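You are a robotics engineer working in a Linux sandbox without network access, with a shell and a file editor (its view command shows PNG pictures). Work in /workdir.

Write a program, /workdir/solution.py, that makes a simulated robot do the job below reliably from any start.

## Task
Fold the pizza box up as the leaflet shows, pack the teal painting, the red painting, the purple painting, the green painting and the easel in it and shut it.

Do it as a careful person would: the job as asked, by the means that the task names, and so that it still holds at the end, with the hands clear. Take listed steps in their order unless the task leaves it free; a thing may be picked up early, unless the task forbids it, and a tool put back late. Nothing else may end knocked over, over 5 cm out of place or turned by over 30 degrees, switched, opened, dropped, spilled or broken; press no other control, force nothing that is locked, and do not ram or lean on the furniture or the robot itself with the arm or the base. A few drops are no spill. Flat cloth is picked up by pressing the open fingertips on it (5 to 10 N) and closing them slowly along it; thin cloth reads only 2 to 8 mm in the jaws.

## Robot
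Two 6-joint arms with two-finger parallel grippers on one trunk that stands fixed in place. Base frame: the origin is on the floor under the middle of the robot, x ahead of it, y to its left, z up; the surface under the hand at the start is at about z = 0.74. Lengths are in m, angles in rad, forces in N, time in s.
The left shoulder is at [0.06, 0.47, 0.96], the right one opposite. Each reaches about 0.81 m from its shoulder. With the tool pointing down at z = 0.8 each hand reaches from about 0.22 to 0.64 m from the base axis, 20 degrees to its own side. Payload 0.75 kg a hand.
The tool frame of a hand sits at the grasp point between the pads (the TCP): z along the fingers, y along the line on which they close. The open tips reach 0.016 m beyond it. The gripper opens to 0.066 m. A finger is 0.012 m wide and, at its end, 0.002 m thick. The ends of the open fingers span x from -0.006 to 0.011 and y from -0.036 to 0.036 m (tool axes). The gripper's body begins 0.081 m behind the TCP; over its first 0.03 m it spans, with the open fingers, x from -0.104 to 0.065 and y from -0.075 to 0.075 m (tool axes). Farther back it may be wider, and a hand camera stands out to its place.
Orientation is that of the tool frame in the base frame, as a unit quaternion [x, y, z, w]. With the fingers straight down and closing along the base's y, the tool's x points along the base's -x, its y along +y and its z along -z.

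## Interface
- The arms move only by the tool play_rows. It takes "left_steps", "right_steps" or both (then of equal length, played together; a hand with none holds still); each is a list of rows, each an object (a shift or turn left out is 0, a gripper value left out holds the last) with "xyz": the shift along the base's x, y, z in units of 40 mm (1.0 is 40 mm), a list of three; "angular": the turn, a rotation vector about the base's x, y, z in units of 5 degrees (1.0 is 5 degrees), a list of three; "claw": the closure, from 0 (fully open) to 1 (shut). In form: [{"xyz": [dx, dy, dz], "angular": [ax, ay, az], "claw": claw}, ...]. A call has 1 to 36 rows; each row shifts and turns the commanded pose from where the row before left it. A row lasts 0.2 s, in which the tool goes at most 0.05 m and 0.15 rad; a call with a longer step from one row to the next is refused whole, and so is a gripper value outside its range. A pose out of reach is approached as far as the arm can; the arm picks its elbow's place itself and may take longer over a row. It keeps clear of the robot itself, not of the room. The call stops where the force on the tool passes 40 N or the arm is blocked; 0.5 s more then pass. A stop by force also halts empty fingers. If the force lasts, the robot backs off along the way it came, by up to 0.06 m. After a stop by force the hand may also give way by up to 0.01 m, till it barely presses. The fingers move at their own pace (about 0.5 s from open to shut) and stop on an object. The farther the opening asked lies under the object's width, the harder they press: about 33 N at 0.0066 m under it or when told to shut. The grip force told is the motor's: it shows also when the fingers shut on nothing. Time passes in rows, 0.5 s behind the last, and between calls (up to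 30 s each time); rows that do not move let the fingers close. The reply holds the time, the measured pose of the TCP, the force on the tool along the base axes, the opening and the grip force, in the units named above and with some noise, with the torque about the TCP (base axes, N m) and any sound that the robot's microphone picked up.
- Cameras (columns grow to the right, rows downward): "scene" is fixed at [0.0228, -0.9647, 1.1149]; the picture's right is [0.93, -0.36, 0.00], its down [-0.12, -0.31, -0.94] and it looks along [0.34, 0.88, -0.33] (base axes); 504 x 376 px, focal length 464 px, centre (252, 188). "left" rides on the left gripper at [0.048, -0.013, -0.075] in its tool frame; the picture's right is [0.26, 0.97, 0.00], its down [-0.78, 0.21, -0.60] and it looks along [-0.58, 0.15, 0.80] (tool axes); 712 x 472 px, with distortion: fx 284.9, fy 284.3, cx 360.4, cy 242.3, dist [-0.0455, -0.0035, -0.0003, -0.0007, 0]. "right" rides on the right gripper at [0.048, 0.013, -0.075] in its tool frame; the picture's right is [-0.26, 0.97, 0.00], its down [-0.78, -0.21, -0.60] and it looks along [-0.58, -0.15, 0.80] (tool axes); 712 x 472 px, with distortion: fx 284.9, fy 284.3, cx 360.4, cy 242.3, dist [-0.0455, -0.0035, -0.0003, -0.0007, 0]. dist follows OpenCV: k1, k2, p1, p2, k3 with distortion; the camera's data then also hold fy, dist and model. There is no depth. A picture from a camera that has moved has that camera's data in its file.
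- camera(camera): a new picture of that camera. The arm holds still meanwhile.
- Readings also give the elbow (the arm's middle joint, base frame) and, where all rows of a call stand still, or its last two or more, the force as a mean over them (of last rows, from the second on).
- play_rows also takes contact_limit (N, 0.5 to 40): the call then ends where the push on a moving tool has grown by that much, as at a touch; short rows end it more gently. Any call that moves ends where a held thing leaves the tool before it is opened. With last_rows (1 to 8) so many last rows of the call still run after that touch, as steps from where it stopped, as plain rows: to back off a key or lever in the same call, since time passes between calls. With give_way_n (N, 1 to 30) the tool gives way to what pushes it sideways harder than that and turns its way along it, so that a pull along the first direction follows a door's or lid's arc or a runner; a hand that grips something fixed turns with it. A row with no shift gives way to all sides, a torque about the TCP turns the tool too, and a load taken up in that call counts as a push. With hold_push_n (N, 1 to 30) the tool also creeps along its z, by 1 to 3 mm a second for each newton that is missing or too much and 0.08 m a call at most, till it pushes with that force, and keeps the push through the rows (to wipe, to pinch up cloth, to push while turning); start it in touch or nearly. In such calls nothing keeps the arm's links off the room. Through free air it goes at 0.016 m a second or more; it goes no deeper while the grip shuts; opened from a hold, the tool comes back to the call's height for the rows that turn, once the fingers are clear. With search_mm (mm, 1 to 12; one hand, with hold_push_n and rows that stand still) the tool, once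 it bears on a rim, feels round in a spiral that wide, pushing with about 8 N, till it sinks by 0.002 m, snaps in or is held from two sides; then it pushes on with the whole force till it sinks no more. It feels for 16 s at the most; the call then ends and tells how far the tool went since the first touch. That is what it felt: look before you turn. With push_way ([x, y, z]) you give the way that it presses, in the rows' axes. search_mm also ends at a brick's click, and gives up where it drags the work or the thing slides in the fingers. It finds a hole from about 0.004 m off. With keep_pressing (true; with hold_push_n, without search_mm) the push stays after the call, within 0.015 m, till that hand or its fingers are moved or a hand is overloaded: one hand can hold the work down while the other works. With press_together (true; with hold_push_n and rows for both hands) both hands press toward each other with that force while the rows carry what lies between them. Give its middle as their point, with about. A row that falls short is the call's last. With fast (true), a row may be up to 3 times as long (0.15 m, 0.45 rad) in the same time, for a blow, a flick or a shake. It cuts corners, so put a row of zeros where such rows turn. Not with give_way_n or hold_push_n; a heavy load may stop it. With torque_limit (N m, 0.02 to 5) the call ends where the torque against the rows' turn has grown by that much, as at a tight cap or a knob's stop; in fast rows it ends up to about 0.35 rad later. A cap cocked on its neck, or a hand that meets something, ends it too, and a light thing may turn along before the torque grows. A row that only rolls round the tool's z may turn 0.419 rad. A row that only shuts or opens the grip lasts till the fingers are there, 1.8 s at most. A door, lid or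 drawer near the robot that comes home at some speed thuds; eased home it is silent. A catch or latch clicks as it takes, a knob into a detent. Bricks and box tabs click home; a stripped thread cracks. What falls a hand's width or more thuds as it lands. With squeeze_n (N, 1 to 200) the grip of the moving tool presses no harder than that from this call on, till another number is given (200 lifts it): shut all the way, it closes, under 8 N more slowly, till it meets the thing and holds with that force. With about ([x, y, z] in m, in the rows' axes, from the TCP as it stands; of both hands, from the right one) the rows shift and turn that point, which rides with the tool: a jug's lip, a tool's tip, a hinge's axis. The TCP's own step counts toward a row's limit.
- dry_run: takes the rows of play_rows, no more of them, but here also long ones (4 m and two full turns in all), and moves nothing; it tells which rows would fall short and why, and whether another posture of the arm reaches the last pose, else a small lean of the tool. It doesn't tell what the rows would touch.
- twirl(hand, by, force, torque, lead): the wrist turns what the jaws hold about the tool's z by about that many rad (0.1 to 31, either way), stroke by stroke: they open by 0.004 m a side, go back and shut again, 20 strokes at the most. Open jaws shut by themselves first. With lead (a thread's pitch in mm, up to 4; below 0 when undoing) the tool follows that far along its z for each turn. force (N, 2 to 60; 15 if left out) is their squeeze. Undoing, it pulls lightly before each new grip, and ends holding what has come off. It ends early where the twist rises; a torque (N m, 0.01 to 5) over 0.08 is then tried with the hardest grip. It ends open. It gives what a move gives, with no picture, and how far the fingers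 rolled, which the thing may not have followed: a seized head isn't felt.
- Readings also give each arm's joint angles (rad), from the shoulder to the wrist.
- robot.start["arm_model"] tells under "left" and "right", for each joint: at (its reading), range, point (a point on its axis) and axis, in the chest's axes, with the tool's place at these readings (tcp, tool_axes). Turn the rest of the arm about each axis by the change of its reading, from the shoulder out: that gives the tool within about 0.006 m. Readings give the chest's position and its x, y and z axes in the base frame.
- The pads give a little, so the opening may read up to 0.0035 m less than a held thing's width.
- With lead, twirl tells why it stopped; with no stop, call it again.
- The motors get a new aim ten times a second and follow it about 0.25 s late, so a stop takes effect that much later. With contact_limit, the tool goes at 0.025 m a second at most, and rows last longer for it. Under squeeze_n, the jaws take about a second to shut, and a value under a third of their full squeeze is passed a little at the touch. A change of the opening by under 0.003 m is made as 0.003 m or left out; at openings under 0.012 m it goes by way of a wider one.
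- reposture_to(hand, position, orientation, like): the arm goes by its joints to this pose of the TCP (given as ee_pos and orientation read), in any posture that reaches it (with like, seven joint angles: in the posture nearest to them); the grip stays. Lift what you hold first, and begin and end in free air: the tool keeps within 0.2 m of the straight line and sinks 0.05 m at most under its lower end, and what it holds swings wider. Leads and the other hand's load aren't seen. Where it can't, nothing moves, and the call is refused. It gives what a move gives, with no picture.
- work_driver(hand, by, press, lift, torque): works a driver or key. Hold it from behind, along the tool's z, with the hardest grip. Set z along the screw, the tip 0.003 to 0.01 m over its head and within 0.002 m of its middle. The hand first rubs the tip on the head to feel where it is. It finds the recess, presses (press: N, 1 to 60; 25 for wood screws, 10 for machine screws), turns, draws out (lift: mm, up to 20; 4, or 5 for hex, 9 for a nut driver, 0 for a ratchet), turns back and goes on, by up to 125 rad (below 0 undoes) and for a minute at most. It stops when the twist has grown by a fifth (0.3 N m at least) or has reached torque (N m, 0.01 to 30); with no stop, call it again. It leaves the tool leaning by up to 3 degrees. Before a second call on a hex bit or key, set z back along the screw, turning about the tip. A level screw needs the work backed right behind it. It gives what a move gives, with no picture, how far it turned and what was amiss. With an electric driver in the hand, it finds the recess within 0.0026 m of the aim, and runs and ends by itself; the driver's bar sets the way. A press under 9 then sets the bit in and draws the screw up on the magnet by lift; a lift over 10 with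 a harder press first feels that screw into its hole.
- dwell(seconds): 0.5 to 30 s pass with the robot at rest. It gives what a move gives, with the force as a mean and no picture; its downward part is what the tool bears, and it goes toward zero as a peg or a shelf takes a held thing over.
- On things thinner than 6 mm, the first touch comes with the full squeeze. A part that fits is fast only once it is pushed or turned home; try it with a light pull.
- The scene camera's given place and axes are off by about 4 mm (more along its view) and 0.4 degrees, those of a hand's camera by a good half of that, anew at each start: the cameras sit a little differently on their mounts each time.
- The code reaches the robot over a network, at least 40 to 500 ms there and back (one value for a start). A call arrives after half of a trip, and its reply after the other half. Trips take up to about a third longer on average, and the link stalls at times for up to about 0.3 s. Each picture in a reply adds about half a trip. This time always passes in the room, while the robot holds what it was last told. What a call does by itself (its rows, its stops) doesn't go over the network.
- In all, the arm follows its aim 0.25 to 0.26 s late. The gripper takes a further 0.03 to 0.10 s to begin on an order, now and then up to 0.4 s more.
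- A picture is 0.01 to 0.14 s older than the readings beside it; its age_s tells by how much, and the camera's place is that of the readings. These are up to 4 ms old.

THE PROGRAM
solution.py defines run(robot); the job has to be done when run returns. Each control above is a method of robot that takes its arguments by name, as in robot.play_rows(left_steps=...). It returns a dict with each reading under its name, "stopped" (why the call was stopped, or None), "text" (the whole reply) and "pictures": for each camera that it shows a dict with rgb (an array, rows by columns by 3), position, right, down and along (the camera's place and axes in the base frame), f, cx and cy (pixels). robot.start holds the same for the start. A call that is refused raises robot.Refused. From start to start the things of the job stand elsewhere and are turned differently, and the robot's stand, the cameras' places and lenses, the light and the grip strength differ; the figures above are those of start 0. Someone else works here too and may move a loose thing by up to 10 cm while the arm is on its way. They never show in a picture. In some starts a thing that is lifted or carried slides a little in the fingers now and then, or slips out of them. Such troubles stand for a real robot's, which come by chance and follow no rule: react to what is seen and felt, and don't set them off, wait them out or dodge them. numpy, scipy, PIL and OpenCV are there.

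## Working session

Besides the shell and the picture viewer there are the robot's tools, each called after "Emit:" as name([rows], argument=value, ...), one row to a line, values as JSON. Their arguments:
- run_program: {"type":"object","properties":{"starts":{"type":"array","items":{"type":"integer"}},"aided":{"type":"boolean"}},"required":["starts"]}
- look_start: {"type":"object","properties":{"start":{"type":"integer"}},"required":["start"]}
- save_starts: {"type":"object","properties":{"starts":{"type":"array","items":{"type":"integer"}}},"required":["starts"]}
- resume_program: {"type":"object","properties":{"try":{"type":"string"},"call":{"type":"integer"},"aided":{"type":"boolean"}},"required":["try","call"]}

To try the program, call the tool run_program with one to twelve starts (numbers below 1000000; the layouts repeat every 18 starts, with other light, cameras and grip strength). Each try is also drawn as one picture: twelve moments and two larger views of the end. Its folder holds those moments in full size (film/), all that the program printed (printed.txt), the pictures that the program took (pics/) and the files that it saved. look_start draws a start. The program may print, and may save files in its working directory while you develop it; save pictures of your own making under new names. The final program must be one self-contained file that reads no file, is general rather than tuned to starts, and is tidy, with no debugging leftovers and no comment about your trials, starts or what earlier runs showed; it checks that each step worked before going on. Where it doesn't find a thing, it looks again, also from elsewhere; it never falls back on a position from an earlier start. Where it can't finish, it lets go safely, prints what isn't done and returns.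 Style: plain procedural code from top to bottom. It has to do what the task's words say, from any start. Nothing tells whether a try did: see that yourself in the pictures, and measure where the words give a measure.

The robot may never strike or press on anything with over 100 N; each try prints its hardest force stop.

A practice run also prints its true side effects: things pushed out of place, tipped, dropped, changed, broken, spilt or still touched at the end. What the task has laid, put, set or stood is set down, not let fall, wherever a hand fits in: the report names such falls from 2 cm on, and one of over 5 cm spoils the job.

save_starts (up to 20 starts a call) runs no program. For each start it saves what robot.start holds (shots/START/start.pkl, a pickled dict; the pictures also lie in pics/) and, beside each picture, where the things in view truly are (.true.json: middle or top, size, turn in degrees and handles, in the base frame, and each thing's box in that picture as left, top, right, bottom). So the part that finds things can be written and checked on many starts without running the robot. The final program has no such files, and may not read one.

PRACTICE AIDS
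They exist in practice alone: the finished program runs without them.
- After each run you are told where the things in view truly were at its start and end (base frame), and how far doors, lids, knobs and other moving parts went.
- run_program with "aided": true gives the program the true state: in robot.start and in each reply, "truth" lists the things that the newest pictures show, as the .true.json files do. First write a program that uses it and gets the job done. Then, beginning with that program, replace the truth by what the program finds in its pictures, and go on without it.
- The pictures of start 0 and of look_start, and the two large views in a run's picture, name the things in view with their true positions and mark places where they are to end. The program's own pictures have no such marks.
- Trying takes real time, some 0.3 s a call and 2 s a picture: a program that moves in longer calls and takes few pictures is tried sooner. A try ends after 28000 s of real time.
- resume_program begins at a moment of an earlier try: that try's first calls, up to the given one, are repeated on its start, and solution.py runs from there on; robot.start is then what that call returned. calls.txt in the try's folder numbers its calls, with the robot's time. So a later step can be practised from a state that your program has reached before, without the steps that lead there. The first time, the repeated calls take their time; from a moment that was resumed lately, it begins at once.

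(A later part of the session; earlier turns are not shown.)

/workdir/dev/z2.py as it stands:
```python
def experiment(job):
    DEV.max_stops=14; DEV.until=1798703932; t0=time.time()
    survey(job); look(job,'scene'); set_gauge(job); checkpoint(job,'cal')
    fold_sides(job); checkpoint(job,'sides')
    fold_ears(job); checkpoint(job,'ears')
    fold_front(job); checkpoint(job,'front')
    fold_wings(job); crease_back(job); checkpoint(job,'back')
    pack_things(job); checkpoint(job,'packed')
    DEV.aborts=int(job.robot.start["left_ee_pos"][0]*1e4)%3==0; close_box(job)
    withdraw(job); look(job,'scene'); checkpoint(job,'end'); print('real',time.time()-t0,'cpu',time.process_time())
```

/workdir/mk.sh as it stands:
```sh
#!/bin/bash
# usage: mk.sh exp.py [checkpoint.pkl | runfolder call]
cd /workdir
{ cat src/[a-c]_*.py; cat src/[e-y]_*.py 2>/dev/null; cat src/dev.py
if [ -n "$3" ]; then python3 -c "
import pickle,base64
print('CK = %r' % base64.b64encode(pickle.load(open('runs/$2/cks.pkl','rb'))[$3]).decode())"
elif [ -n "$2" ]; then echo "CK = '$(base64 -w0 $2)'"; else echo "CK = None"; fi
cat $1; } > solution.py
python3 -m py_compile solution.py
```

```bash
cd /workdir; for s in 20 22 35 50 51 43; do echo "## $s"; sed -n '/CHECKPOINT packed/,$p' runs/106_start$s/dev.txt | sed -E 's/ c \[[^]]*\]//; s/ B \[[^]]*\]//' | cut -c1-140 | grep -v "^left\|^push\|anchor"; done
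```

```text
## 20
CHECKPOINT packed call 930 t 2252 354 -181 y2 t0 | be83,83 w88,93,71 L28,17
932 overview 352 -181 y1 err [ 2.4  0.7 -0.2] n173 s0.64 d0.8 b 25/28 l 20/17 f 71/71
934 overview 350 -181 y1 err [-0.1  0.7  0.1] n382 s0.84 d0.4 b 26/28 l 19/17 f 72/71
951 ready b90 a150 f71 rho15 gap7.0 e [ 90.2 110.2] FL [-13.7  -2.3] FR [-0.1  3.8] box [-1.1  4.7] t 0
952 155/75 m0 b89 a157 f80 rho15 gap-0.5 e [89.7 84. ] FL [0.6 4.4] FR [-0.9  2.1] box [-1.6  2.5] t 0
953 158/82 m2 b88 a160 f84 rho15 gap-0.3 e [88.4 73.2] FL [1.1 5.1] FR [-1.   0.7] box [-1.4  2.2] t 0
954 160/96 m5 b87 a157 f100 rho26 gap-0.6 e [75.4 77. ] FL [9.9 3.6] FR [-2.7 -1. ] box [-1.2  3. ] t 0
955 162/102 m6 b86 a158 f111 rho27 gap-0.7 e [67.6 72.6] FL [8.6 3.1] FR [-1.8 -1.5] box [-1.1  3.2] t 0
FORCED ABORT
959 off b61 a108 f71 rho191 gap-3.5 e [-20.1 209.1] FL [-2.1 -5. ] FR [ 0.3 -4.8] box [-3.1  8.8] t 0
962 overview 349 -172 y2 err [3.9 0.6 0.2] n135 s0.68 d1.0 b 95/50 l 82/41 f 72/71
964 overview 345 -172 y2 err [-0.2  0.3  0.1] n374 s0.89 d0.6 b 49/50 l 42/41 f 72/71
979 ready b89 a151 f71 rho14 gap11.7 e [ 89.8 106.3] FL [10.6  1. ] FR [-0.2  4.8] box [0.  2.8] t 0
980 155/76 m1 b86 a156 f80 rho17 gap-0.3 e [87.4 87. ] FL [-1.6  3.9] FR [ 0.5 -0.7] box [-0.1  2.5] t 0
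981 158/82 m1 b86 a159 f85 rho18 gap-0.3 e [84.8 75.7] FL [-0.1  4.3] FR [-0.  -1.6] box [0.5 2. ] t 0
982 160/96 m2 b85 a158 f101 rho26 gap-0.7 e [73.4 75. ] FL [13.1  2.4] FR [-4.2  0.3] box [0.5 3. ] t 0
983 162/102 m7 b85 a158 f108 rho27 gap-0.7 e [68.6 73.4] FL [9.6 4.8] FR [-4.4  0.2] box [0.2 3. ] t 0
984 167/102 m9 b86 a163 f116 rho28 gap-1.0 e [64.7 60.7] FL [1.3 5.3] FR [-3.3  0.1] box [1.7 3.5] t 0
985 172/101 m4 b87 a171 f113 rho25 gap-1.4 e [68.  37.8] FL [2.3 5.2] FR [-3.   0.7] box [1.6 3.7] t 0
986 173/100 m2 b88 a172 f112 rho24 gap-1.3 e [69.3 32.8] FL [-1.3  3. ] FR [-2.3 -0.8] box [0.4 4.3] t 0
987 held b90 a176 f125 rho17 gap-1.2 e [61.7 27.9] FL [1.7 4.9] FR [-8.1 16.4] box [0.4 4.4] t 0
988 let go b88 a182 f85 rho-19 gap11.4 e [82.3  2.2] FL [-11.5  -6.7] FR [-1.7  9.2] box [1.7 8.3] t 0
990 pressed b87 a182 f85 rho-4 gap-21.1 e [82.2  2.2] FL [10.3 18.2] FR [-2.1  8.9] box [1.8 7. ] t 0
993 off b88 a182 f85 rho-102 gap-17.4 e [82.3  2.5] FL [-0.3 -5.5] FR [ 0.6 -4.9] box [1.8 6.7] t 0
996 overview 347 -163 y3 err [ 0.3 -0.1 -0.1] n150 s0.89 d0.6 b 86/88 l 92/95 f 72/85
CHECKPOINT end call 998 t 2462 351 -164 y3 t0 | be89,89 w88,91,85 L88,95
real 2642.5706424713135 cpu 114.813241156
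## 22
CHECKPOINT packed call 948 t 2245 347 -180 y1 t0 | be84,84 w96,96,76 L34,8
950 overview 351 -183 y0 err [ 1.3  0.8 -0. ] n355 s0.98 d0.5 b 32/34 l 11/8 f 75/76
967 ready b90 a151 f76 rho14 gap10.4 e [ 88.3 105.3] FL [10.5 -0.1] FR [-0.6  3.8] box [-1.8  2.1] t 0
968 155/79 m1 b90 a155 f88 rho20 gap0.5 e [85.2 85.5] FL [1.9 4.1] FR [-0.4  2.1] box [-1.8  1.7] t 0
969 158/82 m2 b90 a156 f94 rho27 gap0.5 e [80.9 83.5] FL [0.1 5.1] FR [-1.4  2.5] box [-1.3  2. ] t 0
970 160/96 m4 b90 a157 f110 rho27 gap0.5 e [71.  76.7] FL [5.3 3.7] FR [-1.8  1.5] box [-2.   3.1] t 0
971 162/102 m10 b89 a157 f112 rho28 gap0.5 e [68.8 76.6] FL [2.2 4.4] FR [-1.4 -0.6] box [-1.7  3.5] t 0
FORCED ABORT
975 off b61 a107 f76 rho191 gap10.8 e [-22.5 207.3] FL [-1.2 -5.7] FR [ 2.3 -5.1] box [-3.9 12.6] t 0
978 overview 345 -170 y0 err [-0.4  0.8  0. ] n216 s0.83 d0.5 b 92/49 l 83/39 f 76/76
CHECKPOINT end call 980 t 2344 344 -167 y1 t0 | be86,86 w96,96,76 L49,39
real 2558.220230579376 cpu 106.706555628
## 35
CHECKPOINT packed call 893 t 2099 343 -182 y1 t0 | be84,85 w96,97,66 L34,7
895 overview 348 -178 y1 err [-0.2  1.7  0.1] n222 s0.83 d0.5 b 32/34 l 10/7 f 66/66
910 ready b90 a151 f66 rho18 gap12.8 e [ 93.3 110.9] FL [-11.5  -3.1] FR [-0.2  4. ] box [-0.1  0.3] t 0
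911 155/69 m1 b90 a155 f70 rho23 gap-2.7 e [95.  95.6] FL [-1.3  4.4] FR [-0.   0.8] box [-0.2 -0.1] t 0
912 158/82 m2 b90 a158 f79 rho24 gap-3.1 e [92.4 80.6] FL [5.7 4.1] FR [-2.2  2.7] box [-0.2 -0.1] t 0
913 160/96 m5 b90 a157 f95 rho27 gap-3.1 e [80.8 80. ] FL [11.6  3.5] FR [-1.7 -1.5] box [-0.2  0.6] t 0
914 162/102 m9 b90 a157 f104 rho28 gap-3.0 e [75.  76.2] FL [12.1  3.6] FR [-2.3 -4.1] box [-0.   0.9] t 0
FORCED ABORT
918 off b62 a107 f66 rho193 gap-25.3 e [-22.  214.4] FL [-0.2 -5.8] FR [ 0.6 -4.1] box [-1.   8.3] t 0
921 overview 346 -169 y1 err [-0.5  1.3 -0.1] n184 s0.78 d0.7 b 95/48 l 82/38 f 65/66
CHECKPOINT end call 923 t 2191 341 -172 y1 t0 | be86,86 w96,97,66 L48,38
real 2340.4538145065308 cpu 89.21008152
## 50
CHECKPOINT packed call 894 t 2043 338 -192 y0 t0 | be84,84 w95,94,72 L34,7
896 overview 346 -185 y1 err [-1.3  1.7  0.7] n194 s0.87 d0.9 b 31/34 l 10/7 f 74/72
913 ready b90 a149 f72 rho19 gap9.3 e [ 89.1 111.1] FL [-13.2  -1.8] FR [-0.4  3.5] box [ 1.2 -0. ] t 0
914 155/78 m2 b90 a154 f83 rho25 gap0.4 e [87.5 90.7] FL [-1.8  5.6] FR [0.2 2.7] box [ 1.1 -0.2] t 0
915 158/82 m2 b90 a157 f87 rho25 gap0.9 e [87.  81.1] FL [-0.3  4.6] FR [0.8 2.3] box [ 1.2 -0.5] t 0
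916 160/96 m3 b89 a158 f99 rho27 gap0.8 e [78. 76.] FL [12.2  3.3] FR [-3.1  0.3] box [ 1.2 -0.4] t 0
917 162/102 m5 b89 a159 f111 rho29 gap0.9 e [69.6 72.4] FL [12.1  4.3] FR [-2.2 -0.1] box [ 1.2 -0.5] t 0
FORCED ABORT
921 off b61 a108 f72 rho197 gap-1.3 e [-20.1 208.8] FL [-0.6 -5.5] FR [ 0.5 -5.4] box [-1.5  5.4] t 0
924 overview 349 -179 y1 err [4.7 1.2 0. ] n204 s0.72 d0.5 b 109/49 l 74/39 f 60/72
CHECKPOINT end call 926 t 2137 334 -185 y1 t0 | be86,86 w95,94,72 L49,39
real 2293.886666059494 cpu 113.415596953
## 51
CHECKPOINT packed call 857 t 2004 362 -178 y2 t0 | be85,85 w94,94,74 L38,-0
859 overview 366 -181 y1 err [ 3.7  1.4 -0.3] n184 s0.69 d0.6 b 33/38 l 6/-0 f 72/74
861 overview 362 -182 y2 err [-0.2  1.2  0.4] n349 s0.81 d0.5 b 37/38 l 1/-0 f 74/74
878 ready b90 a150 f74 rho17 gap10.3 e [ 89.2 107.8] FL [5.5 1. ] FR [-1.1  4.2] box [0.5 0.7] t 0
879 155/78 m0 b90 a154 f80 rho24 gap-2.7 e [89.1 92.9] FL [0.4 4.4] FR [-1.   1.2] box [0.2 0.1] t 0
880 158/82 m2 b90 a157 f84 rho24 gap-2.3 e [88.7 83.3] FL [0.1 4.2] FR [-1.3  1.4] box [0.4 0.1] t 0
881 160/96 m4 b90 a156 f97 rho30 gap-1.9 e [79.2 80.8] FL [11.3  2.7] FR [-1.9  2.1] box [0.7 1.8] t 0
882 162/102 m6 b90 a158 f106 rho30 gap-1.4 e [73.6 75.7] FL [7.2 4.2] FR [-2.3  0. ] box [0.7 1.8] t 0
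FORCED ABORT
886 off b61 a106 f74 rho193 gap1.1 e [-26.9 210.9] FL [-1.8 -5.6] FR [ 1.3 -4.7] box [-1.2 14.2] t 0
889 overview 360 -166 y1 err [-0.5  1.1 -0.1] n118 s0.73 d0.7 b 81/49 l 95/38 f 74/74
CHECKPOINT end call 891 t 2107 360 -163 y2 t0 | be86,86 w94,94,74 L49,38
real 2283.865847349167 cpu 114.262885373
## 43
CHECKPOINT packed call 833 t 1924 335 -178 y0 t0 | be84,84 w94,97,74 L34,8
835 overview 348 -178 y1 err [-1.2  0.5  0.6] n235 s0.87 d0.5 b 32/34 l 10/8 f 75/74
850 ready b90 a150 f74 rho15 gap7.8 e [ 88.7 109.4] FL [9.1 1. ] FR [0.6 3.5] box [0.8 4.5] t 0
851 155/78 m1 b90 a155 f84 rho20 gap-0.9 e [87.5 87.1] FL [-0.1  3.8] FR [0.8 0.1] box [1.  1.7] t 0
852 158/82 m1 b89 a158 f87 rho20 gap-1.0 e [86.4 77. ] FL [-1.   4.4] FR [ 0.1 -0.3] box [1.  1.4] t 0
853 160/96 m2 b88 a158 f98 rho27 gap-1.0 e [78.1 75.3] FL [12.1  4. ] FR [-1.9  1. ] box [1.  1.4] t 0
854 162/102 m5 b88 a159 f109 rho27 gap-0.9 e [70.1 71.5] FL [12.2  2.9] FR [-2.8  0. ] box [1.  1.8] t 0
FORCED ABORT
858 off b58 a104 f74 rho199 gap-13.5 e [-34.5 213.1] FL [-1.1 -5.7] FR [ 0.2 -5.3] box [-0.7 17.5] t 0
861 overview 349 -161 y1 err [ 1.9 -0.4  0. ] n164 s0.69 d0.6 b 98/49 l 80/40 f 75/74
863 overview 348 -161 y1 err [ 1.8 -0.2 -0.1] n375 s0.78 d0.5 b 48/49 l 40/40 f 81/74
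878 ready b89 a151 f74 rho16 gap9.3 e [ 88.8 105.9] FL [ 1.2 -4.3] FR [0.4 3.2] box [-1.9  0.9] t 0
879 155/85 m2 b88 a156 f82 rho19 gap-1.2 e [87.  86.2] FL [-1.1  3.5] FR [-1.9  1.9] box [-2.1  0.7] t 0
880 158/82 m1 b88 a159 f85 rho19 gap-1.2 e [87.1 75.4] FL [-1.1  4.9] FR [-0.3  0.7] box [-2.   0.5] t 0
881 160/96 m3 b87 a158 f96 rho27 gap-0.9 e [78.5 76.8] FL [8.9 2.8] FR [-3.8  2.2] box [-1.9  0.9] t 0
882 162/102 m4 b87 a159 f104 rho27 gap-0.9 e [73.2 71.2] FL [9.4 4. ] FR [-1.4 -2. ] box [-2.   1.2] t 0
883 167/102 m5 b86 a164 f108 rho27 gap-1.0 e [70.9 56.8] FL [2.7 4. ] FR [-1.6 -2.6] box [-1.4  1.5] t 0
884 172/101 m5 b87 a170 f107 rho25 gap-0.7 e [72.1 39.6] FL [-0.5  3.9] FR [-1.5 -2.2] box [-1.4  1.4] t 0
885 173/100 m1 b87 a173 f105 rho24 gap-0.7 e [73.  31.3] FL [-0.5  3. ] FR [-2.2  0.1] box [-1.7  1.3] t 0
886 held b90 a175 f118 rho18 gap-0.3 e [66.3 27.3] FL [2.7 6. ] FR [-8.9 13. ] box [-1.7  1.3] t 0
887 let go b88 a182 f85 rho-18 gap15.3 e [82.3  2.2] FL [-11.1  -5.5] FR [-2.7  7.2] box [-1.8  3.5] t 0
889 pressed b87 a182 f85 rho-3 gap-16.1 e [82.2  2.2] FL [ 9.3 16.7] FR [-2.3  8.7] box [-1.4  3. ] t 0
892 off b88 a182 f85 rho-102 gap-11.7 e [82.3  2.5] FL [-3.  -4.6] FR [-0.1 -4.7] box [-1.2  2. ] t 0
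895 overview 346 -159 y1 err [-0.7 -1.4 -0.1] n190 s0.99 d0.5 b 87/88 l 90/95 f 81/85
CHECKPOINT end call 897 t 2110 333 -158 y1 t0 | be90,90 w91,93,85 L88,95
real 2368.2933287620544 cpu 102.577267622
```

```bash
cd /workdir; echo "## 21"; tail -8 runs/106_start21/dev.txt | cut -c1-170; tail -5 runs/106_start21/calls.txt; cat runs/106_start21/printed.txt | tail; ls runs/106_start21; echo "## 33"; tail -32 runs/106_start33/dev.txt | cut -c1-170; echo "## 37"; sed -n '/CHECKPOINT back/,$p' runs/106_start37/dev.txt | cut -c1-170; grep -h "^edge" runs/106_*/dev.txt | tr '\n' ' '; grep -h "^real" runs/106_*/dev.txt
```

```text
## 21
804 down left tip [328.   84.8 753. ] op 51.2 F [-0.5  0.   7.2] t 2110
-- easel right (270, 12) [ 385.4 -152.1  743. ] -269.2316033942021
810 seen easel [335.7  66.5 749. ] y-160 s0.55 box [-11.8 250.2] err [0.6 0.5 0. ] y0 tilt 0
812 seen easel [335.7  66.5 749. ] y-160 s0.65 box [-11.8 250.2] err [0.6 0.5 0. ] y0 tilt 0
818 grip right tip [327.6  84.5 750.7] op 51.2 F [ -6.4 -14.3   3.1] t 2138
821 down right tip [ 406.1 -151.9  745.7] op 51.2 F [0.4 0.9 4. ] t 2149
826 locate 351 -183 y1 err [0.8 0.6 0.4] n159 s0.93 d0.7 
827 seen teal  [ 410.6 -217.4  743. ] y2 s0.94 box [ 59.1 -35.2] err [ 2.4 -0.7  0. ] y0 tilt 0
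824 2153.8 s play_rows
825 2156.2 s play_rows
826 2156.5 s camera
827 2157.1 s camera
828 2157.9 s camera
CHECKPOINT back call 640 t 1754 352 -186 y0 t0 | be84,84 w94,96,68 L32,11
calls.txt
dev.txt
film
film.png
pics
printed.txt
solution.py
## 33
558 overview 386 -178 y5 err [-0.4  0.4 -0. ] n221 s0.80 d1.2 f 17/19
-- flap (-1, 0) 0.45
574 locate 386 -178 y5 err [-0.8  1.  -0.1] n48 s0.84 d2.5 f 34/35
576 overview 386 -178 y5 err [-0.5  0.5  0.1] n256 s0.80 d0.6 f 35/35
-- flap (-1, 0) 0.45
582 lift 31 [-0 -311 21.7][-0 -287 2.9] op30 gf0 F[-7 -4 26] 386 -175 y5 t0 | be81,83 w97,97,108
586 locate 385 -179 y5 err [-1.6  0.5 -0.1] n46 s0.82 d3.2 f 55/54
588 overview 386 -179 y5 err [-0.4  0.6  0.1] n229 s0.78 d1.2 f 54/54
-- flap (-1, 0) 0.45
596 hook 126 op 32.3 [-1 -300 22.6][-1 -278 3.1] op30 gf0 F[-5 -1 25] 385 -174 y5 t0 | be81,83 w97,97,124
600 locate 386 -177 y5 err [-0.8  1.1 -0. ] n52 s0.83 d2.5 f 71/71
602 overview 386 -177 y5 err [-0.6  0.6  0.1] n220 s0.80 d1.0 f 72/71
CHECKPOINT flap call 602 t 1525 386 -174 y5 t0 | be81,83 w97,97,71
604 locate 386 -174 y5 err [-0.5  3.3 -0.2] n133 s0.87 d1.1 
611 overview 372 -189 y-0 err [ 3.9  0.2 -0.6] n174 s0.65 d0.7 b -9/-0 l 12/0 f 71/71
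613 overview 371 -188 y-0 err [ 3.6  0.5 -0.8] n305 s0.65 d0.5 b -6/-0 l 8/0 f 70/71
617 hold ((-55, 15), 40, 0) 0.14 [-52 15 4.4][-52 15 4.4] op0 gf26 F[-1 2 17] 368 -185 y1 t5 | be81,83 w97,97,71
622 lifted [-9 -153 221.5][-9 -152 220.2] op2 gf33 F[-5 -5 -2] 371 -181 y4 t3 | be81,84 w97,97,65 L0,42
629 overview 368 -184 y4 err [-0.   0.5  0. ] n193 s0.83 d0.6 b 6/8 l 19/17 f 70/71
633 hold ((-55, 15), 40, 0) 0.15 [-52 15 3.2][-52 15 3.2] op0 gf26 F[1 -1 16] 367 -179 y4 t0 | be82,83 w97,97,71 L8,17
638 upright [2 -75 204.9][2 -75 204.9] op0 gf26 F[-5 -2 0] 366 -178 y4 t0 | be82,84 w97,97,71 L8,66
644 overview 371 -181 y3 err [ 4.2  1.4 -0.6] n175 s0.74 d0.6 b -0/4 l 28/24 f 67/71
648 hold ((-30, 15), 40, 0) 0.12 [-24 18 3.4][-24 18 3.4] op0 gf26 F[-1 1 18] 366 -179 y4 t0 | be82,83 w97,97,71 L5,24
652 upright [3 -72 204.4][3 -72 204.4] op0 gf26 F[-5 -1 1] 367 -179 y4 t0 | be82,83 w97,97,71 L4,24
658 overview 371 -182 y3 err [ 3.8  0.7 -0.7] n170 s0.73 d0.6 b -2/3 l 28/23 f 64/68
662 hold ((-55, 15), 40, 0) 0.15 [-50 15 3.4][-50 15 3.4] op0 gf26 F[1 -3 16] 366 -178 y5 t0 | be82,83 w97,97,68 L4,23
666 upright [3 -74 205.1][3 -74 205.1] op0 gf26 F[-6 -3 -0] 366 -178 y5 t0 | be82,83 w97,97,68 L4,24
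672 overview 365 -181 y5 err [-1.3  0.6  0.3] n198 s0.77 d0.5 b 3/3 l 22/23 f 68/68
  STOP 676 stopped in row 5 (left hand): the force on the tool passed its limit at 40 N (the readings
676 hold ((-30, 15), 40, 0) 0.13 [-35 16 3.7][-35 16 3.7] op0 gf0 F[-2 3 1] 367 -178 y5 t0 | be82,83 w97,97,68 L4,23
681 upright [-5 -70 204.0][-5 -70 204.0] op0 gf26 F[-5 -1 0] 368 -176 y6 t0 | be82,83 w97,97,73 L3,72
FAILED the lid could not be raised
## 37
CHECKPOINT back call 667 t 1743 350 -185 y1 t0 | be85,85 w97,99,74 L35,8
672 found teal  [541.7 263.2 749. ] y31 s0.83 box [202.2 440.7] err [-1.6 -0.5  0. ] y-1 tilt 0
672 found red p [493.  340.5 749. ] y31 s0.75 box [155.2 519.1] err [-3.  1.  0.] y-1 tilt 0
672 found purpl [462.2 214.7 749. ] y32 s0.90 box [121.7 394. ] err [-0.2  1.3  0. ] y2 tilt 0
672 found green [412.7 290.3 749. ] y34 s0.95 box [ 73.8 470.6] err [-2.5  0.   0. ] y0 tilt 0
672 found easel [357.3 201.3 749. ] y122 s0.70 box [ 16.5 382.8] err [-1.1  0.2  0. ] y0 tilt 0
-- teal painting left (0, 0) [305.   5. 740.] -70.0
674 seen teal  [540.2 264.7 749. ] y32 s0.92 box [200.8 442.2] err [-3.1  1.   0. ] y0 tilt 0
676 seen teal  [541.  264.7 749. ] y31 s0.90 box [201.6 442.2] err [-2.3  1.   0. ] y-1 tilt 0
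682 grip left tip [540.2 264.4 753.6] op 49.2 F [-0.1  0.   6.5] t 1772
685 down left tip [304.3   4.9 745.6] op 49.2 F [-0.1 -0.1  8.7] t 1783
-- teal painting right (0, 0) [ 406.9 -215.6  743. ] 1.2481516830120445
691 seen teal  [305.8   3.5 740. ] y-70 s0.96 box [-39.3 186.2] err [ 0.8 -0.4  0. ] y0 tilt 0
693 seen teal  [305.8   3.5 740. ] y-69 s0.96 box [-39.3 186.2] err [ 0.8 -0.4  0. ] y1 tilt 0
699 grip right tip [306.2   4.1 744.1] op 49.2 F [-4.5 -7.9  2.6] t 1810
  STOP 700 stopped in row 16 (right hand): the held thing left the tool; the commanded pose is now th
SLIPPED teal painting
710 found teal  [345.6 -85.7 740. ] y56 s0.79 box [-1.4 96.2] err [  8.3 -10.7   0. ] y34 tilt 68
-- teal painting right (0, 0) [ 406.9 -215.6  743. ] 1.2481516830120445
not seen teal painting 0.3389222438777308
723 found teal  [346.3 -85.7 740. ] y59 s0.81 box [-0.7 96.1] err [  9.  -10.7   0. ] y37 tilt 68
-- teal painting right (0, 0) [ 406.9 -215.6  743. ] 1.2481516830120445
not seen teal painting 0.3110084898893059
736 found teal  [345.6 -86.4 740. ] y54 s0.79 box [-1.4 95.5] err [  8.3 -11.4   0. ] y32 tilt 68
-- teal painting right (0, 0) [ 406.9 -215.6  743. ] 1.2481516830120445
not seen teal painting 0.3287888097183703
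749 found teal  [345.6 -86.4 740. ] y55 s0.80 box [-1.4 95.5] err [  8.3 -11.4   0. ] y33 tilt 68
-- teal painting right (0, 0) [ 406.9 -215.6  743. ] 1.2481516830120445
not seen teal painting 0.3363876302766125
762 found teal  [345.6 -86.4 740. ] y54 s0.80 box [-1.4 95.5] err [  8.3 -11.4   0. ] y32 tilt 68
-- teal painting right (0, 0) [ 406.9 -215.6  743. ] 1.2481516830120445
not seen teal painting 0.3347117222592258
775 found teal  [346.3 -85.7 740. ] y59 s0.80 box [-0.7 96.1] err [  9.  -10.7   0. ] y37 tilt 68
-- teal painting right (0, 0) [ 406.9 -215.6  743. ] 1.2481516830120445
not seen teal painting 0.32660490808342063
788 found teal  [346.3 -85.7 740. ] y59 s0.80 box [-0.7 96.1] err [  9.  -10.7   0. ] y37 tilt 68
-- teal painting right (0, 0) [ 406.9 -215.6  743. ] 1.2481516830120445
not seen teal painting 0.3197460154616155
801 found teal  [345.6 -85.7 740. ] y55 s0.80 box [-1.4 96.2] err [  8.3 -10.7   0. ] y33 tilt 68
-- teal painting right (0, 0) [ 406.9 -215.6  743. ] 1.2481516830120445
not seen teal painting 0.3399888690022901
814 found teal  [345.6 -86.4 740. ] y54 s0.80 box [-1.4 95.5] err [  8.3 -11.4   0. ] y32 tilt 68
-- teal painting right (0, 0) [ 406.9 -215.6  743. ] 1.2481516830120445
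not seen teal painting 0.3289587600502924
827 found teal  [346.3 -85.7 740. ] y59 s0.80 box [-0.7 96.1] err [  9.  -10.7   0. ] y37 tilt 68
-- teal painting right (0, 0) [ 406.9 -215.6  743. ] 1.2481516830120445
not seen teal painting 0.33291203392353147
840 found teal  [346.3 -85.7 740. ] y59 s0.80 box [-0.7 96.1] err [  9.  -10.7   0. ] y37 tilt 68
-- teal painting right (0, 0) [ 406.9 -215.6  743. ] 1.2481516830120445
not seen teal painting 0.32046572677921104
853 found teal  [345.6 -85.7 740. ] y59 s0.80 box [-1.4 96.2] err [  8.3 -10.7   0. ] y37 tilt 68
-- teal painting right (0, 0) [ 406.9 -215.6  743. ] 1.2481516830120445
not seen teal painting 0.3157762549389368
866 found teal  [346.3 -85.7 740. ] y59 s0.80 box [-0.7 96.1] err [  9.  -10.7   0. ] y37 tilt 68
-- teal painting right (0, 0) [ 406.9 -215.6  743. ] 1.2481516830120445
not seen teal painting 0.3127652011541935
879 found teal  [346.3 -85.7 740. ] y59 s0.80 box [-0.7 96.1] err [  9.  -10.7   0. ] y37 tilt 68
-- teal painting right (0, 0) [ 406.9 -215.6  743. ] 1.2481516830120445
not seen teal painting 0.32751228454973175
892 found teal  [345.6 -85.7 740. ] y59 s0.79 box [-1.4 96.2] err [  8.3 -10.7   0. ] y37 tilt 68
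-- teal painting right (0, 0) [ 406.9 -215.6  743. ] 1.2481516830120445
not seen teal painting 0.311706117932843
905 found teal  [346.3 -85.7 740. ] y59 s0.81 box [-0.7 96.1] err [  9.  -10.7   0. ] y37 tilt 68
-- teal painting right (0, 0) [ 406.9 -215.6  743. ] 1.2481516830120445
not seen teal painting 0.32038184934332103
918 found teal  [344.9 -85.1 743. ] y55 s0.80 box [-2.1 96.8] err [  7.6 -10.1   3. ] y33 tilt 68
-- teal painting right (0, 0) [ 406.9 -215.6  743. ] 1.2481516830120445
921 seen teal  [346.4 -69.4 740. ] y45 s0.35 box [ -0.3 112.4] err [9.1 5.6 0. ] y23 tilt 68
-- teal painting right (0, 0) [ 406.9 -215.6  743. ] 1.2481516830120445
924 seen teal  [346.2 -74.  740. ] y47 s0.49 box [ -0.6 107.8] err [8.9 1.  0. ] y25 tilt 68
not seen teal painting 0.26896472102360297
FAILED not found: the teal painting
edge 0.24000000000000007 edge 0.20400000000000004 edge 0.21900000000000006 edge 0.20400000000000004 edge 0.21000000000000005 edge 0.29700000000000015 edge 0.20700000000000005 edge 0.21000000000000005 edge 0.22200000000000006 edge 0.23100000000000007 edge 0.2550000000000001 edge 0.29700000000000015 real 2642.5706424713135 cpu 114.813241156
real 2558.220230579376 cpu 106.706555628
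real 2305.6785321235657 cpu 103.962646722
real 2835.8923501968384 cpu 103.14075734
real 2340.4538145065308 cpu 89.21008152
real 2347.3315477371216 cpu 117.375595812
real 2368.2933287620544 cpu 102.577267622
real 2293.886666059494 cpu 113.415596953
real 2283.865847349167 cpu 114.262885373
```

```bash
cd /workdir && wc -l src/*.py && cat mkz.sh && cat src/j_main.py && cat src/g_lid.py
```

```text
   371 src/a_core.py
   270 src/b_box.py
   113 src/b_track.py
   214 src/c_survey.py
   173 src/dev.py
   438 src/e_fold.py
   179 src/f_hem.py
   200 src/g_lid.py
   120 src/h_find.py
   191 src/i_pack.py
    29 src/j_main.py
  2298 total
#!/bin/bash
cat > /workdir/dev/z2.py <<EOT
def experiment(job):
    DEV.max_stops=14; DEV.until=$(( $(date +%s) + ${1:-80}*60 )); t0=time.time()
    survey(job); look(job,'scene'); set_gauge(job); checkpoint(job,'cal')
    fold_sides(job); checkpoint(job,'sides')
    fold_ears(job); checkpoint(job,'ears')
    fold_front(job); checkpoint(job,'front')
    fold_wings(job); crease_back(job); checkpoint(job,'back')
    pack_things(job); checkpoint(job,'packed')
    DEV.aborts=int(job.robot.start["left_ee_pos"][0]*1e4)%3==0; close_box(job)
    withdraw(job); look(job,'scene'); checkpoint(job,'end'); print('real',time.time()-t0,'cpu',time.process_time())
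EOT
cd /workdir && ./mk.sh dev/z2.py


# ---------------------------------------------------------------- the job

def withdraw(job):
    """Lets go of whatever the hands hold, and takes them up and out of the way."""
    for hand in HANDS:
        try:
            if true_pose(job.arms[hand])[0][2] < TABLE + 0.2:
                release(job, hand, JAW)
            park(job, hand)
        except (Failed, job.robot.Refused) as reason:
            print("The %s hand could not be taken away: %s" % (hand, reason))


def run(robot):
    job = make_job(robot)
    steps = [("finding the box", survey), ("folding up the sides", fold_sides), ("folding in the ears", fold_ears),
             ("folding the front wall", fold_front), ("folding the lid's wings and flap", fold_wings),
             ("creasing the back wall", crease_back), ("packing", pack_things), ("shutting the lid", close_box)]
    for number, (_, step) in enumerate(steps):
        try:
            step(job)
        except (Failed, robot.Refused) as reason:
            print("Stopped: %s. Not done: %s." % (reason, ", ".join(title for title, _ in steps[number:])))
            break
    else:
        print("The box is folded, packed and shut.")
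    withdraw(job)


# ---------------------------------------------------------------- the lid

def fold_wings(job):
    """The lid's two wings up, a little past upright so that they will pass inside the walls, and its flap most of the way."""
    for name, along, target, x, yaw in (("far wing", -225, 94, 0.375, -3), ("near wing", -225, 94, 0.385, 4), ("flap", 0, 68, 0.385, 4)):
        place = clear_of_board(job, (x, -0.18, np.radians(yaw)), 0.1)
        bring_box(job, place)
        raise_flap(job, name, along, target, place)
        checkpoint(job, name)


def on_lid(back, lid, reach, inside=0.0):
    """(y, z) in the box frame of a point of the lid, reach from its crease."""
    return mm(-91.5, 1.5) + 0.0481 * ray(180 - back) + reach * ray(180 - back - lid) + inside * ray(90 - back - lid)


def shared(angle):
    """How the back wall's crease and the lid's share a turn of the lid."""
    lid = max(min(angle / 3, 13), angle - 89)
    return angle - lid, lid


def lift_lid(job, end):
    """Pinches the lid's flap and lifts the lid, so that it stays far enough off the table to get behind it."""
    out, flap = -box_frame(job.place)[0][:, 1], job.folds["flap"]

    def grip(angle, hold, opening, reach=0.018):
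        point = on_lid(*shared(angle), 0.174) + reach * ray(180 - angle - flap)
        return by_finger(in_box(job, 0, *(1000 * point)), across(out, EZ, flap - 90 + 0.95 * angle, *hold), 0, opening)

    start = job.folds["back"] + job.folds["lid"]
    hold, room = best_hold(job, lambda hold: [grip(start, hold, 0, 0.08)] + [grip(a, hold, 0) for a in np.linspace(start, end, 5)],
                           other=balls_now(job, "left"))
    swing(job, "right", grip(start, hold, 0.03, 0.08))
    move(job, "right", grip(start, hold, 0.03), step=0.012)
    play(job, {"right": [grip(start, hold, 0)] * 8}, free=False, squeeze_n=25)
    play(job, {"right": [grip(a, hold, 0) for a in np.arange(start + 2, end + 1, 2)]}, free=False)
    take_reply(job, job.robot.dwell(seconds=3))
    say2(job, "lifted")
    play(job, {"right": [grip(a, hold, 0) for a in np.arange(end, 29, -3)]}, free=False)
    play(job, {"right": [grip(30, hold, 0.04)] * 3}, free=False, squeeze_n=200)
    move(job, "right", grip(30, hold, 0.04, 0.08), step=0.012)


def behind_lid(job, angle, hold, back_off=0.02, push=2.0, opening=0.0, folds=None):
    """The pose with the right hand's front fingertip on the lid's outer face, back_off from its end.
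    While the lid is low, the lid's end rides on the finger's slope instead."""
    rot = box_frame(job.place)[0]
    lean = np.interp(angle, [64, 110, 160], [50, 22, 15])
    tip = on_lid(*(folds or shared(angle)), 0.1755, -CARD / 2) - back_off * ray(min(180 - angle, 66 + lean)) - mm(2, 0)
    return by_finger(in_box(job, 0, *(1000 * tip)), across(-rot[:, 1], EZ, -lean, *hold), -hold[0], opening,
                     push * rot @ np.r_[0, ray(90 - angle)])


def get_behind_lid(job, hold):
    back = -box_frame(job.place)[0][:, 1]
    point = behind_lid(job, job.folds["back"] + job.folds["lid"], hold, push=0, folds=(job.folds["back"], job.folds["lid"]))
    swing(job, "right", pose(point.pos + 0.05 * back + 0.1 * EZ, point.rot, 0.0))
    move(job, "right", pose(point.pos + 0.035 * back, point.rot, 0.0), point, step=0.012)


def bend_lid(job):
    """Pushes the lid upright from behind, and eases it back."""
    start = job.folds["back"] + job.folds["lid"]
    hold = best_hold(job, lambda hold: [behind_lid(job, angle, hold) for angle in np.linspace(start, 99, 6)],
                     other=balls_now(job, "left"))[0]
    get_behind_lid(job, hold)
    play(job, {"right": [behind_lid(job, angle, hold) for angle in np.arange(start + 2, 100, 2)]}, free=False)
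    take_reply(job, job.robot.dwell(seconds=3))
    say2(job, "upright")
    play(job, {"right": [behind_lid(job, angle, hold, push=0) for angle in np.arange(98, 30, -3)]}, free=False)
    pos, rot = true_pose(job.arms["right"])
    move(job, "right", pose(pos - 0.04 * box_frame(job.place)[0][:, 1] + 0.03 * EZ, rot, 0.0))


def locate_lid(job, *states):
    """Measures the box and the angle at which its lid rests, from first guesses of the back wall's and the lid's folds."""
    overview(job, [dict(back=back, lid=lid) for back, lid in states], dict(back=10, lid=4, flap=4))
    return job.folds["back"] + job.folds["lid"]


def packing_place(job):
    return clear_of_board(job, (np.clip(job.edge + 0.07, 0.35, 0.37), -0.185, 0), 0.1)


def crease_back(job):
    """Creases the back wall while the left hand can still hold the empty floor down; the lid then stays half open."""
    bring_box(job, packing_place(job))
    for _ in range(5):
        angle = locate_lid(job, (1, 1), (23, 2), (33, 10))
        if angle > 33:
            return
        park(job, "right")
        hold_down(job, "left", [(-30, 15), (-55, 15)], 15, (30, 35, 40))
        if angle < 18:
            lift_lid(job, 74)
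        else:
            bend_lid(job)
        lift_off(job, "left", 0.1)
        park(job, "left")
    raise Failed("the lid could not be raised")


def astride(job, hold, angle, forward, down):
    """The right hand's pose with one fingertip behind the back wall and the other on the lid, which stands at an angle."""
    box_rot, lean = box_frame(job.place)[0], 42.5 - 0.88 * (angle - 150)
    rot, force = across(-box_rot[:, 1], EZ, -lean, *hold), down * box_rot @ np.r_[0, ray(90 - angle)]
    point = by_finger(in_box(job, 0, -94, 34), rot, hold[0], 0.063, forward * box_rot[:, 1])
    point.wrench = point.wrench + np.r_[force, np.cross(tip_lever(rot, -hold[0], 0.063), force)]
    return point


def on_flap(angle, flap):
    """(y, z) of the point of the flap's outer face where the finger pushes it, the lid standing at an angle."""
    return on_lid(86, angle - 86, 0.174) + 0.023 * ray(180 - angle - flap) - CARD / 2 * ray(90 - angle - flap)


def push_lid_over(job):
    """The right hand gets behind the lid and pushes it over, coming down to its hinge; returns its hold."""
    def point(angle, hold):
        back_off = np.interp(angle, [85, 130, 148], [0.02, 0.07, 0.125])
        return behind_lid(job, angle, hold, back_off, 0.28 / (0.1755 - back_off), np.interp(angle, [100, 140], [0, 0.063]))

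    start = job.folds["back"] + job.folds["lid"]
    hold, room = best_hold(job, lambda hold: [point(angle, hold) for angle in np.linspace(start, 148, 9)]
                           + [astride(job, hold, angle, 0, 0) for angle in (150, 180)], other=balls_now(job, "left"))
    print("push", hold, room)
    get_behind_lid(job, hold)
    play(job, {"right": [point(angle, hold) for angle in np.r_[np.arange(start + 1, 130, 1.5), 130:149]]}, free=False)
    move(job, "right", astride(job, hold, 150, 1, 6), step=0.005, free=False)
    return hold


def tuck_flap(job, left, right):
    """The left hand takes the lid by its corner, bends the flap in against the right hand, and leads it into the box.
    If its finger slides off the flap, it backs away."""
    rest, heel, lead = job.folds["flap"], fingertip(job, "right", right[0])[0], np.zeros(2)
    pos, rot = true_pose(job.arms["left"])
    ready = from_front(job, left, on_flap(150, rest) + mm(8, 12), 0.031)
    move(job, "left", pose(pos + 0.003 * EZ, rot, 0.0), from_front(job, left, mm(135, 70)),
         from_front(job, left, mm(135, 150), 0.031), ready, step=0.012)
    settle(job, "left", ready); tell(job, "ready", left, right)
    stages = np.array([(148, rest - 4), (155, rest + 4), (158, 82), (160, 96), (162, 102), (167, 102), (172, 101), (173, 100)])
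    for last, stage in zip(stages, stages[1:]):
        paths, shift = {"left": [], "right": []}, [fingertip(job, "right", right[0])[0] - heel, 0]
        for angle, flap in np.vstack([np.linspace(last, stage, 3 + int(np.abs((stage - last) / [1, 3]).max()))[1:], stage]):
            push = 9 * np.clip((flap - rest) / 40, 0, 1)
            paths["left"].append(from_front(job, left, on_flap(angle, flap) + shift + lead, 0.031, push * ray(90 - angle - flap) - [0, 1.5]))
            paths["right"].append(astride(job, right, 150, 1 + 0.7 * push, np.interp(angle, [150, 160], [6, 2])))
        play(job, paths, free=False)
        miss = on_flap(*stage) + [fingertip(job, "right", right[0])[0] - heel, 0] - fingertip(job, "left", left[0])
        lead = np.clip(lead + 0.6 * miss, -0.012, 0.012)
        tell(job, "%d/%d" % tuple(stage) + " m%.0f" % (1e3 * np.linalg.norm(miss)), left, right)
        if np.linalg.norm(miss) > 0.025 or force_abort(job, stage):
            move(job, "left", from_front(job, left, mm(140, 110), 0.031), step=0.006, free=False)
            return
    play(job, {"right": [astride(job, right, angle, 5, np.interp(angle, [160, 174], [2, 9])) for angle in range(152, 178, 2)]},
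         free=False)
    tell(job, "held", left, right)
    tip = fingertip(job, "left", left[0])
    play(job, {"left": path_through(job, "left", [from_front(job, left, tip + mm(*step), 0.036) for step in ((12, 4), (24, 14))], 0.004),
               "right": [astride(job, right, *stage) for stage in np.linspace((176, 5, 9), (180, 1, 12), 5)]}, free=False)
    tell(job, "let go", left, right)
    job.place = job.place + np.r_[box_frame(job.place)[0][:2, 1] * (fingertip(job, "right", right[0])[0] - heel + 0.003), 0]
    move(job, "left", from_front(job, left, mm(100, 110), 0.036), from_front(job, left, mm(62, 100)), step=0.012)
    move(job, "left", from_front(job, left, mm(62, 70), 0, (0, -4)), from_front(job, left, mm(62, 53), 0, (0, -14)), step=0.004, free=False)
    tell(job, "pressed", left, right)


def shut_box(job):
    left, room = best_hold(job, lambda hold: [from_front(job, hold, mm(*tip)) for tip in ((135, 150), (60, 100), (60, 50))], hand="left")
    print("left", left, room)
    swing(job, "left", from_front(job, left, mm(84, 130)))
    move(job, "left", from_front(job, left, mm(84, 57)), step=0.012)
    settle(job, "left", from_front(job, left, mm(84, 57)))
    move(job, "left", from_front(job, left, mm(84, 52)), from_front(job, left, mm(84, 52), 0, (-2, -16)), step=0.004, free=False)
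    say2(job, "anchor", "left")
    right = push_lid_over(job)
    tuck_flap(job, left, right)
    pos, rot = true_pose(job.arms["right"])
    back = -box_frame(job.place)[0][:, 1]
    move(job, "right", pose(pos + 0.01 * back + 0.005 * EZ, rot, JAW), pose(pos + 0.03 * back + 0.08 * EZ, rot, JAW), step=0.012)
    take_reply(job, job.robot.dwell(seconds=3))
    lift_off(job, "left", 0.1)
    tell(job, "off", left, right)


def close_box(job):
    """Shuts the lid with its flap and wings inside the walls, and sees that it stays shut."""
    bring_box(job, packing_place(job))
    locate_lid(job, (job.folds["back"], job.folds["lid"]))
    for _ in range(4):
        park(job, "right")
        shut_box(job)
        park(job, "left")
        if locate_lid(job, (89, 91), (85, 75), (70, 60), (52, 52)) > 161:
            return
    raise Failed("the lid did not stay shut")
```

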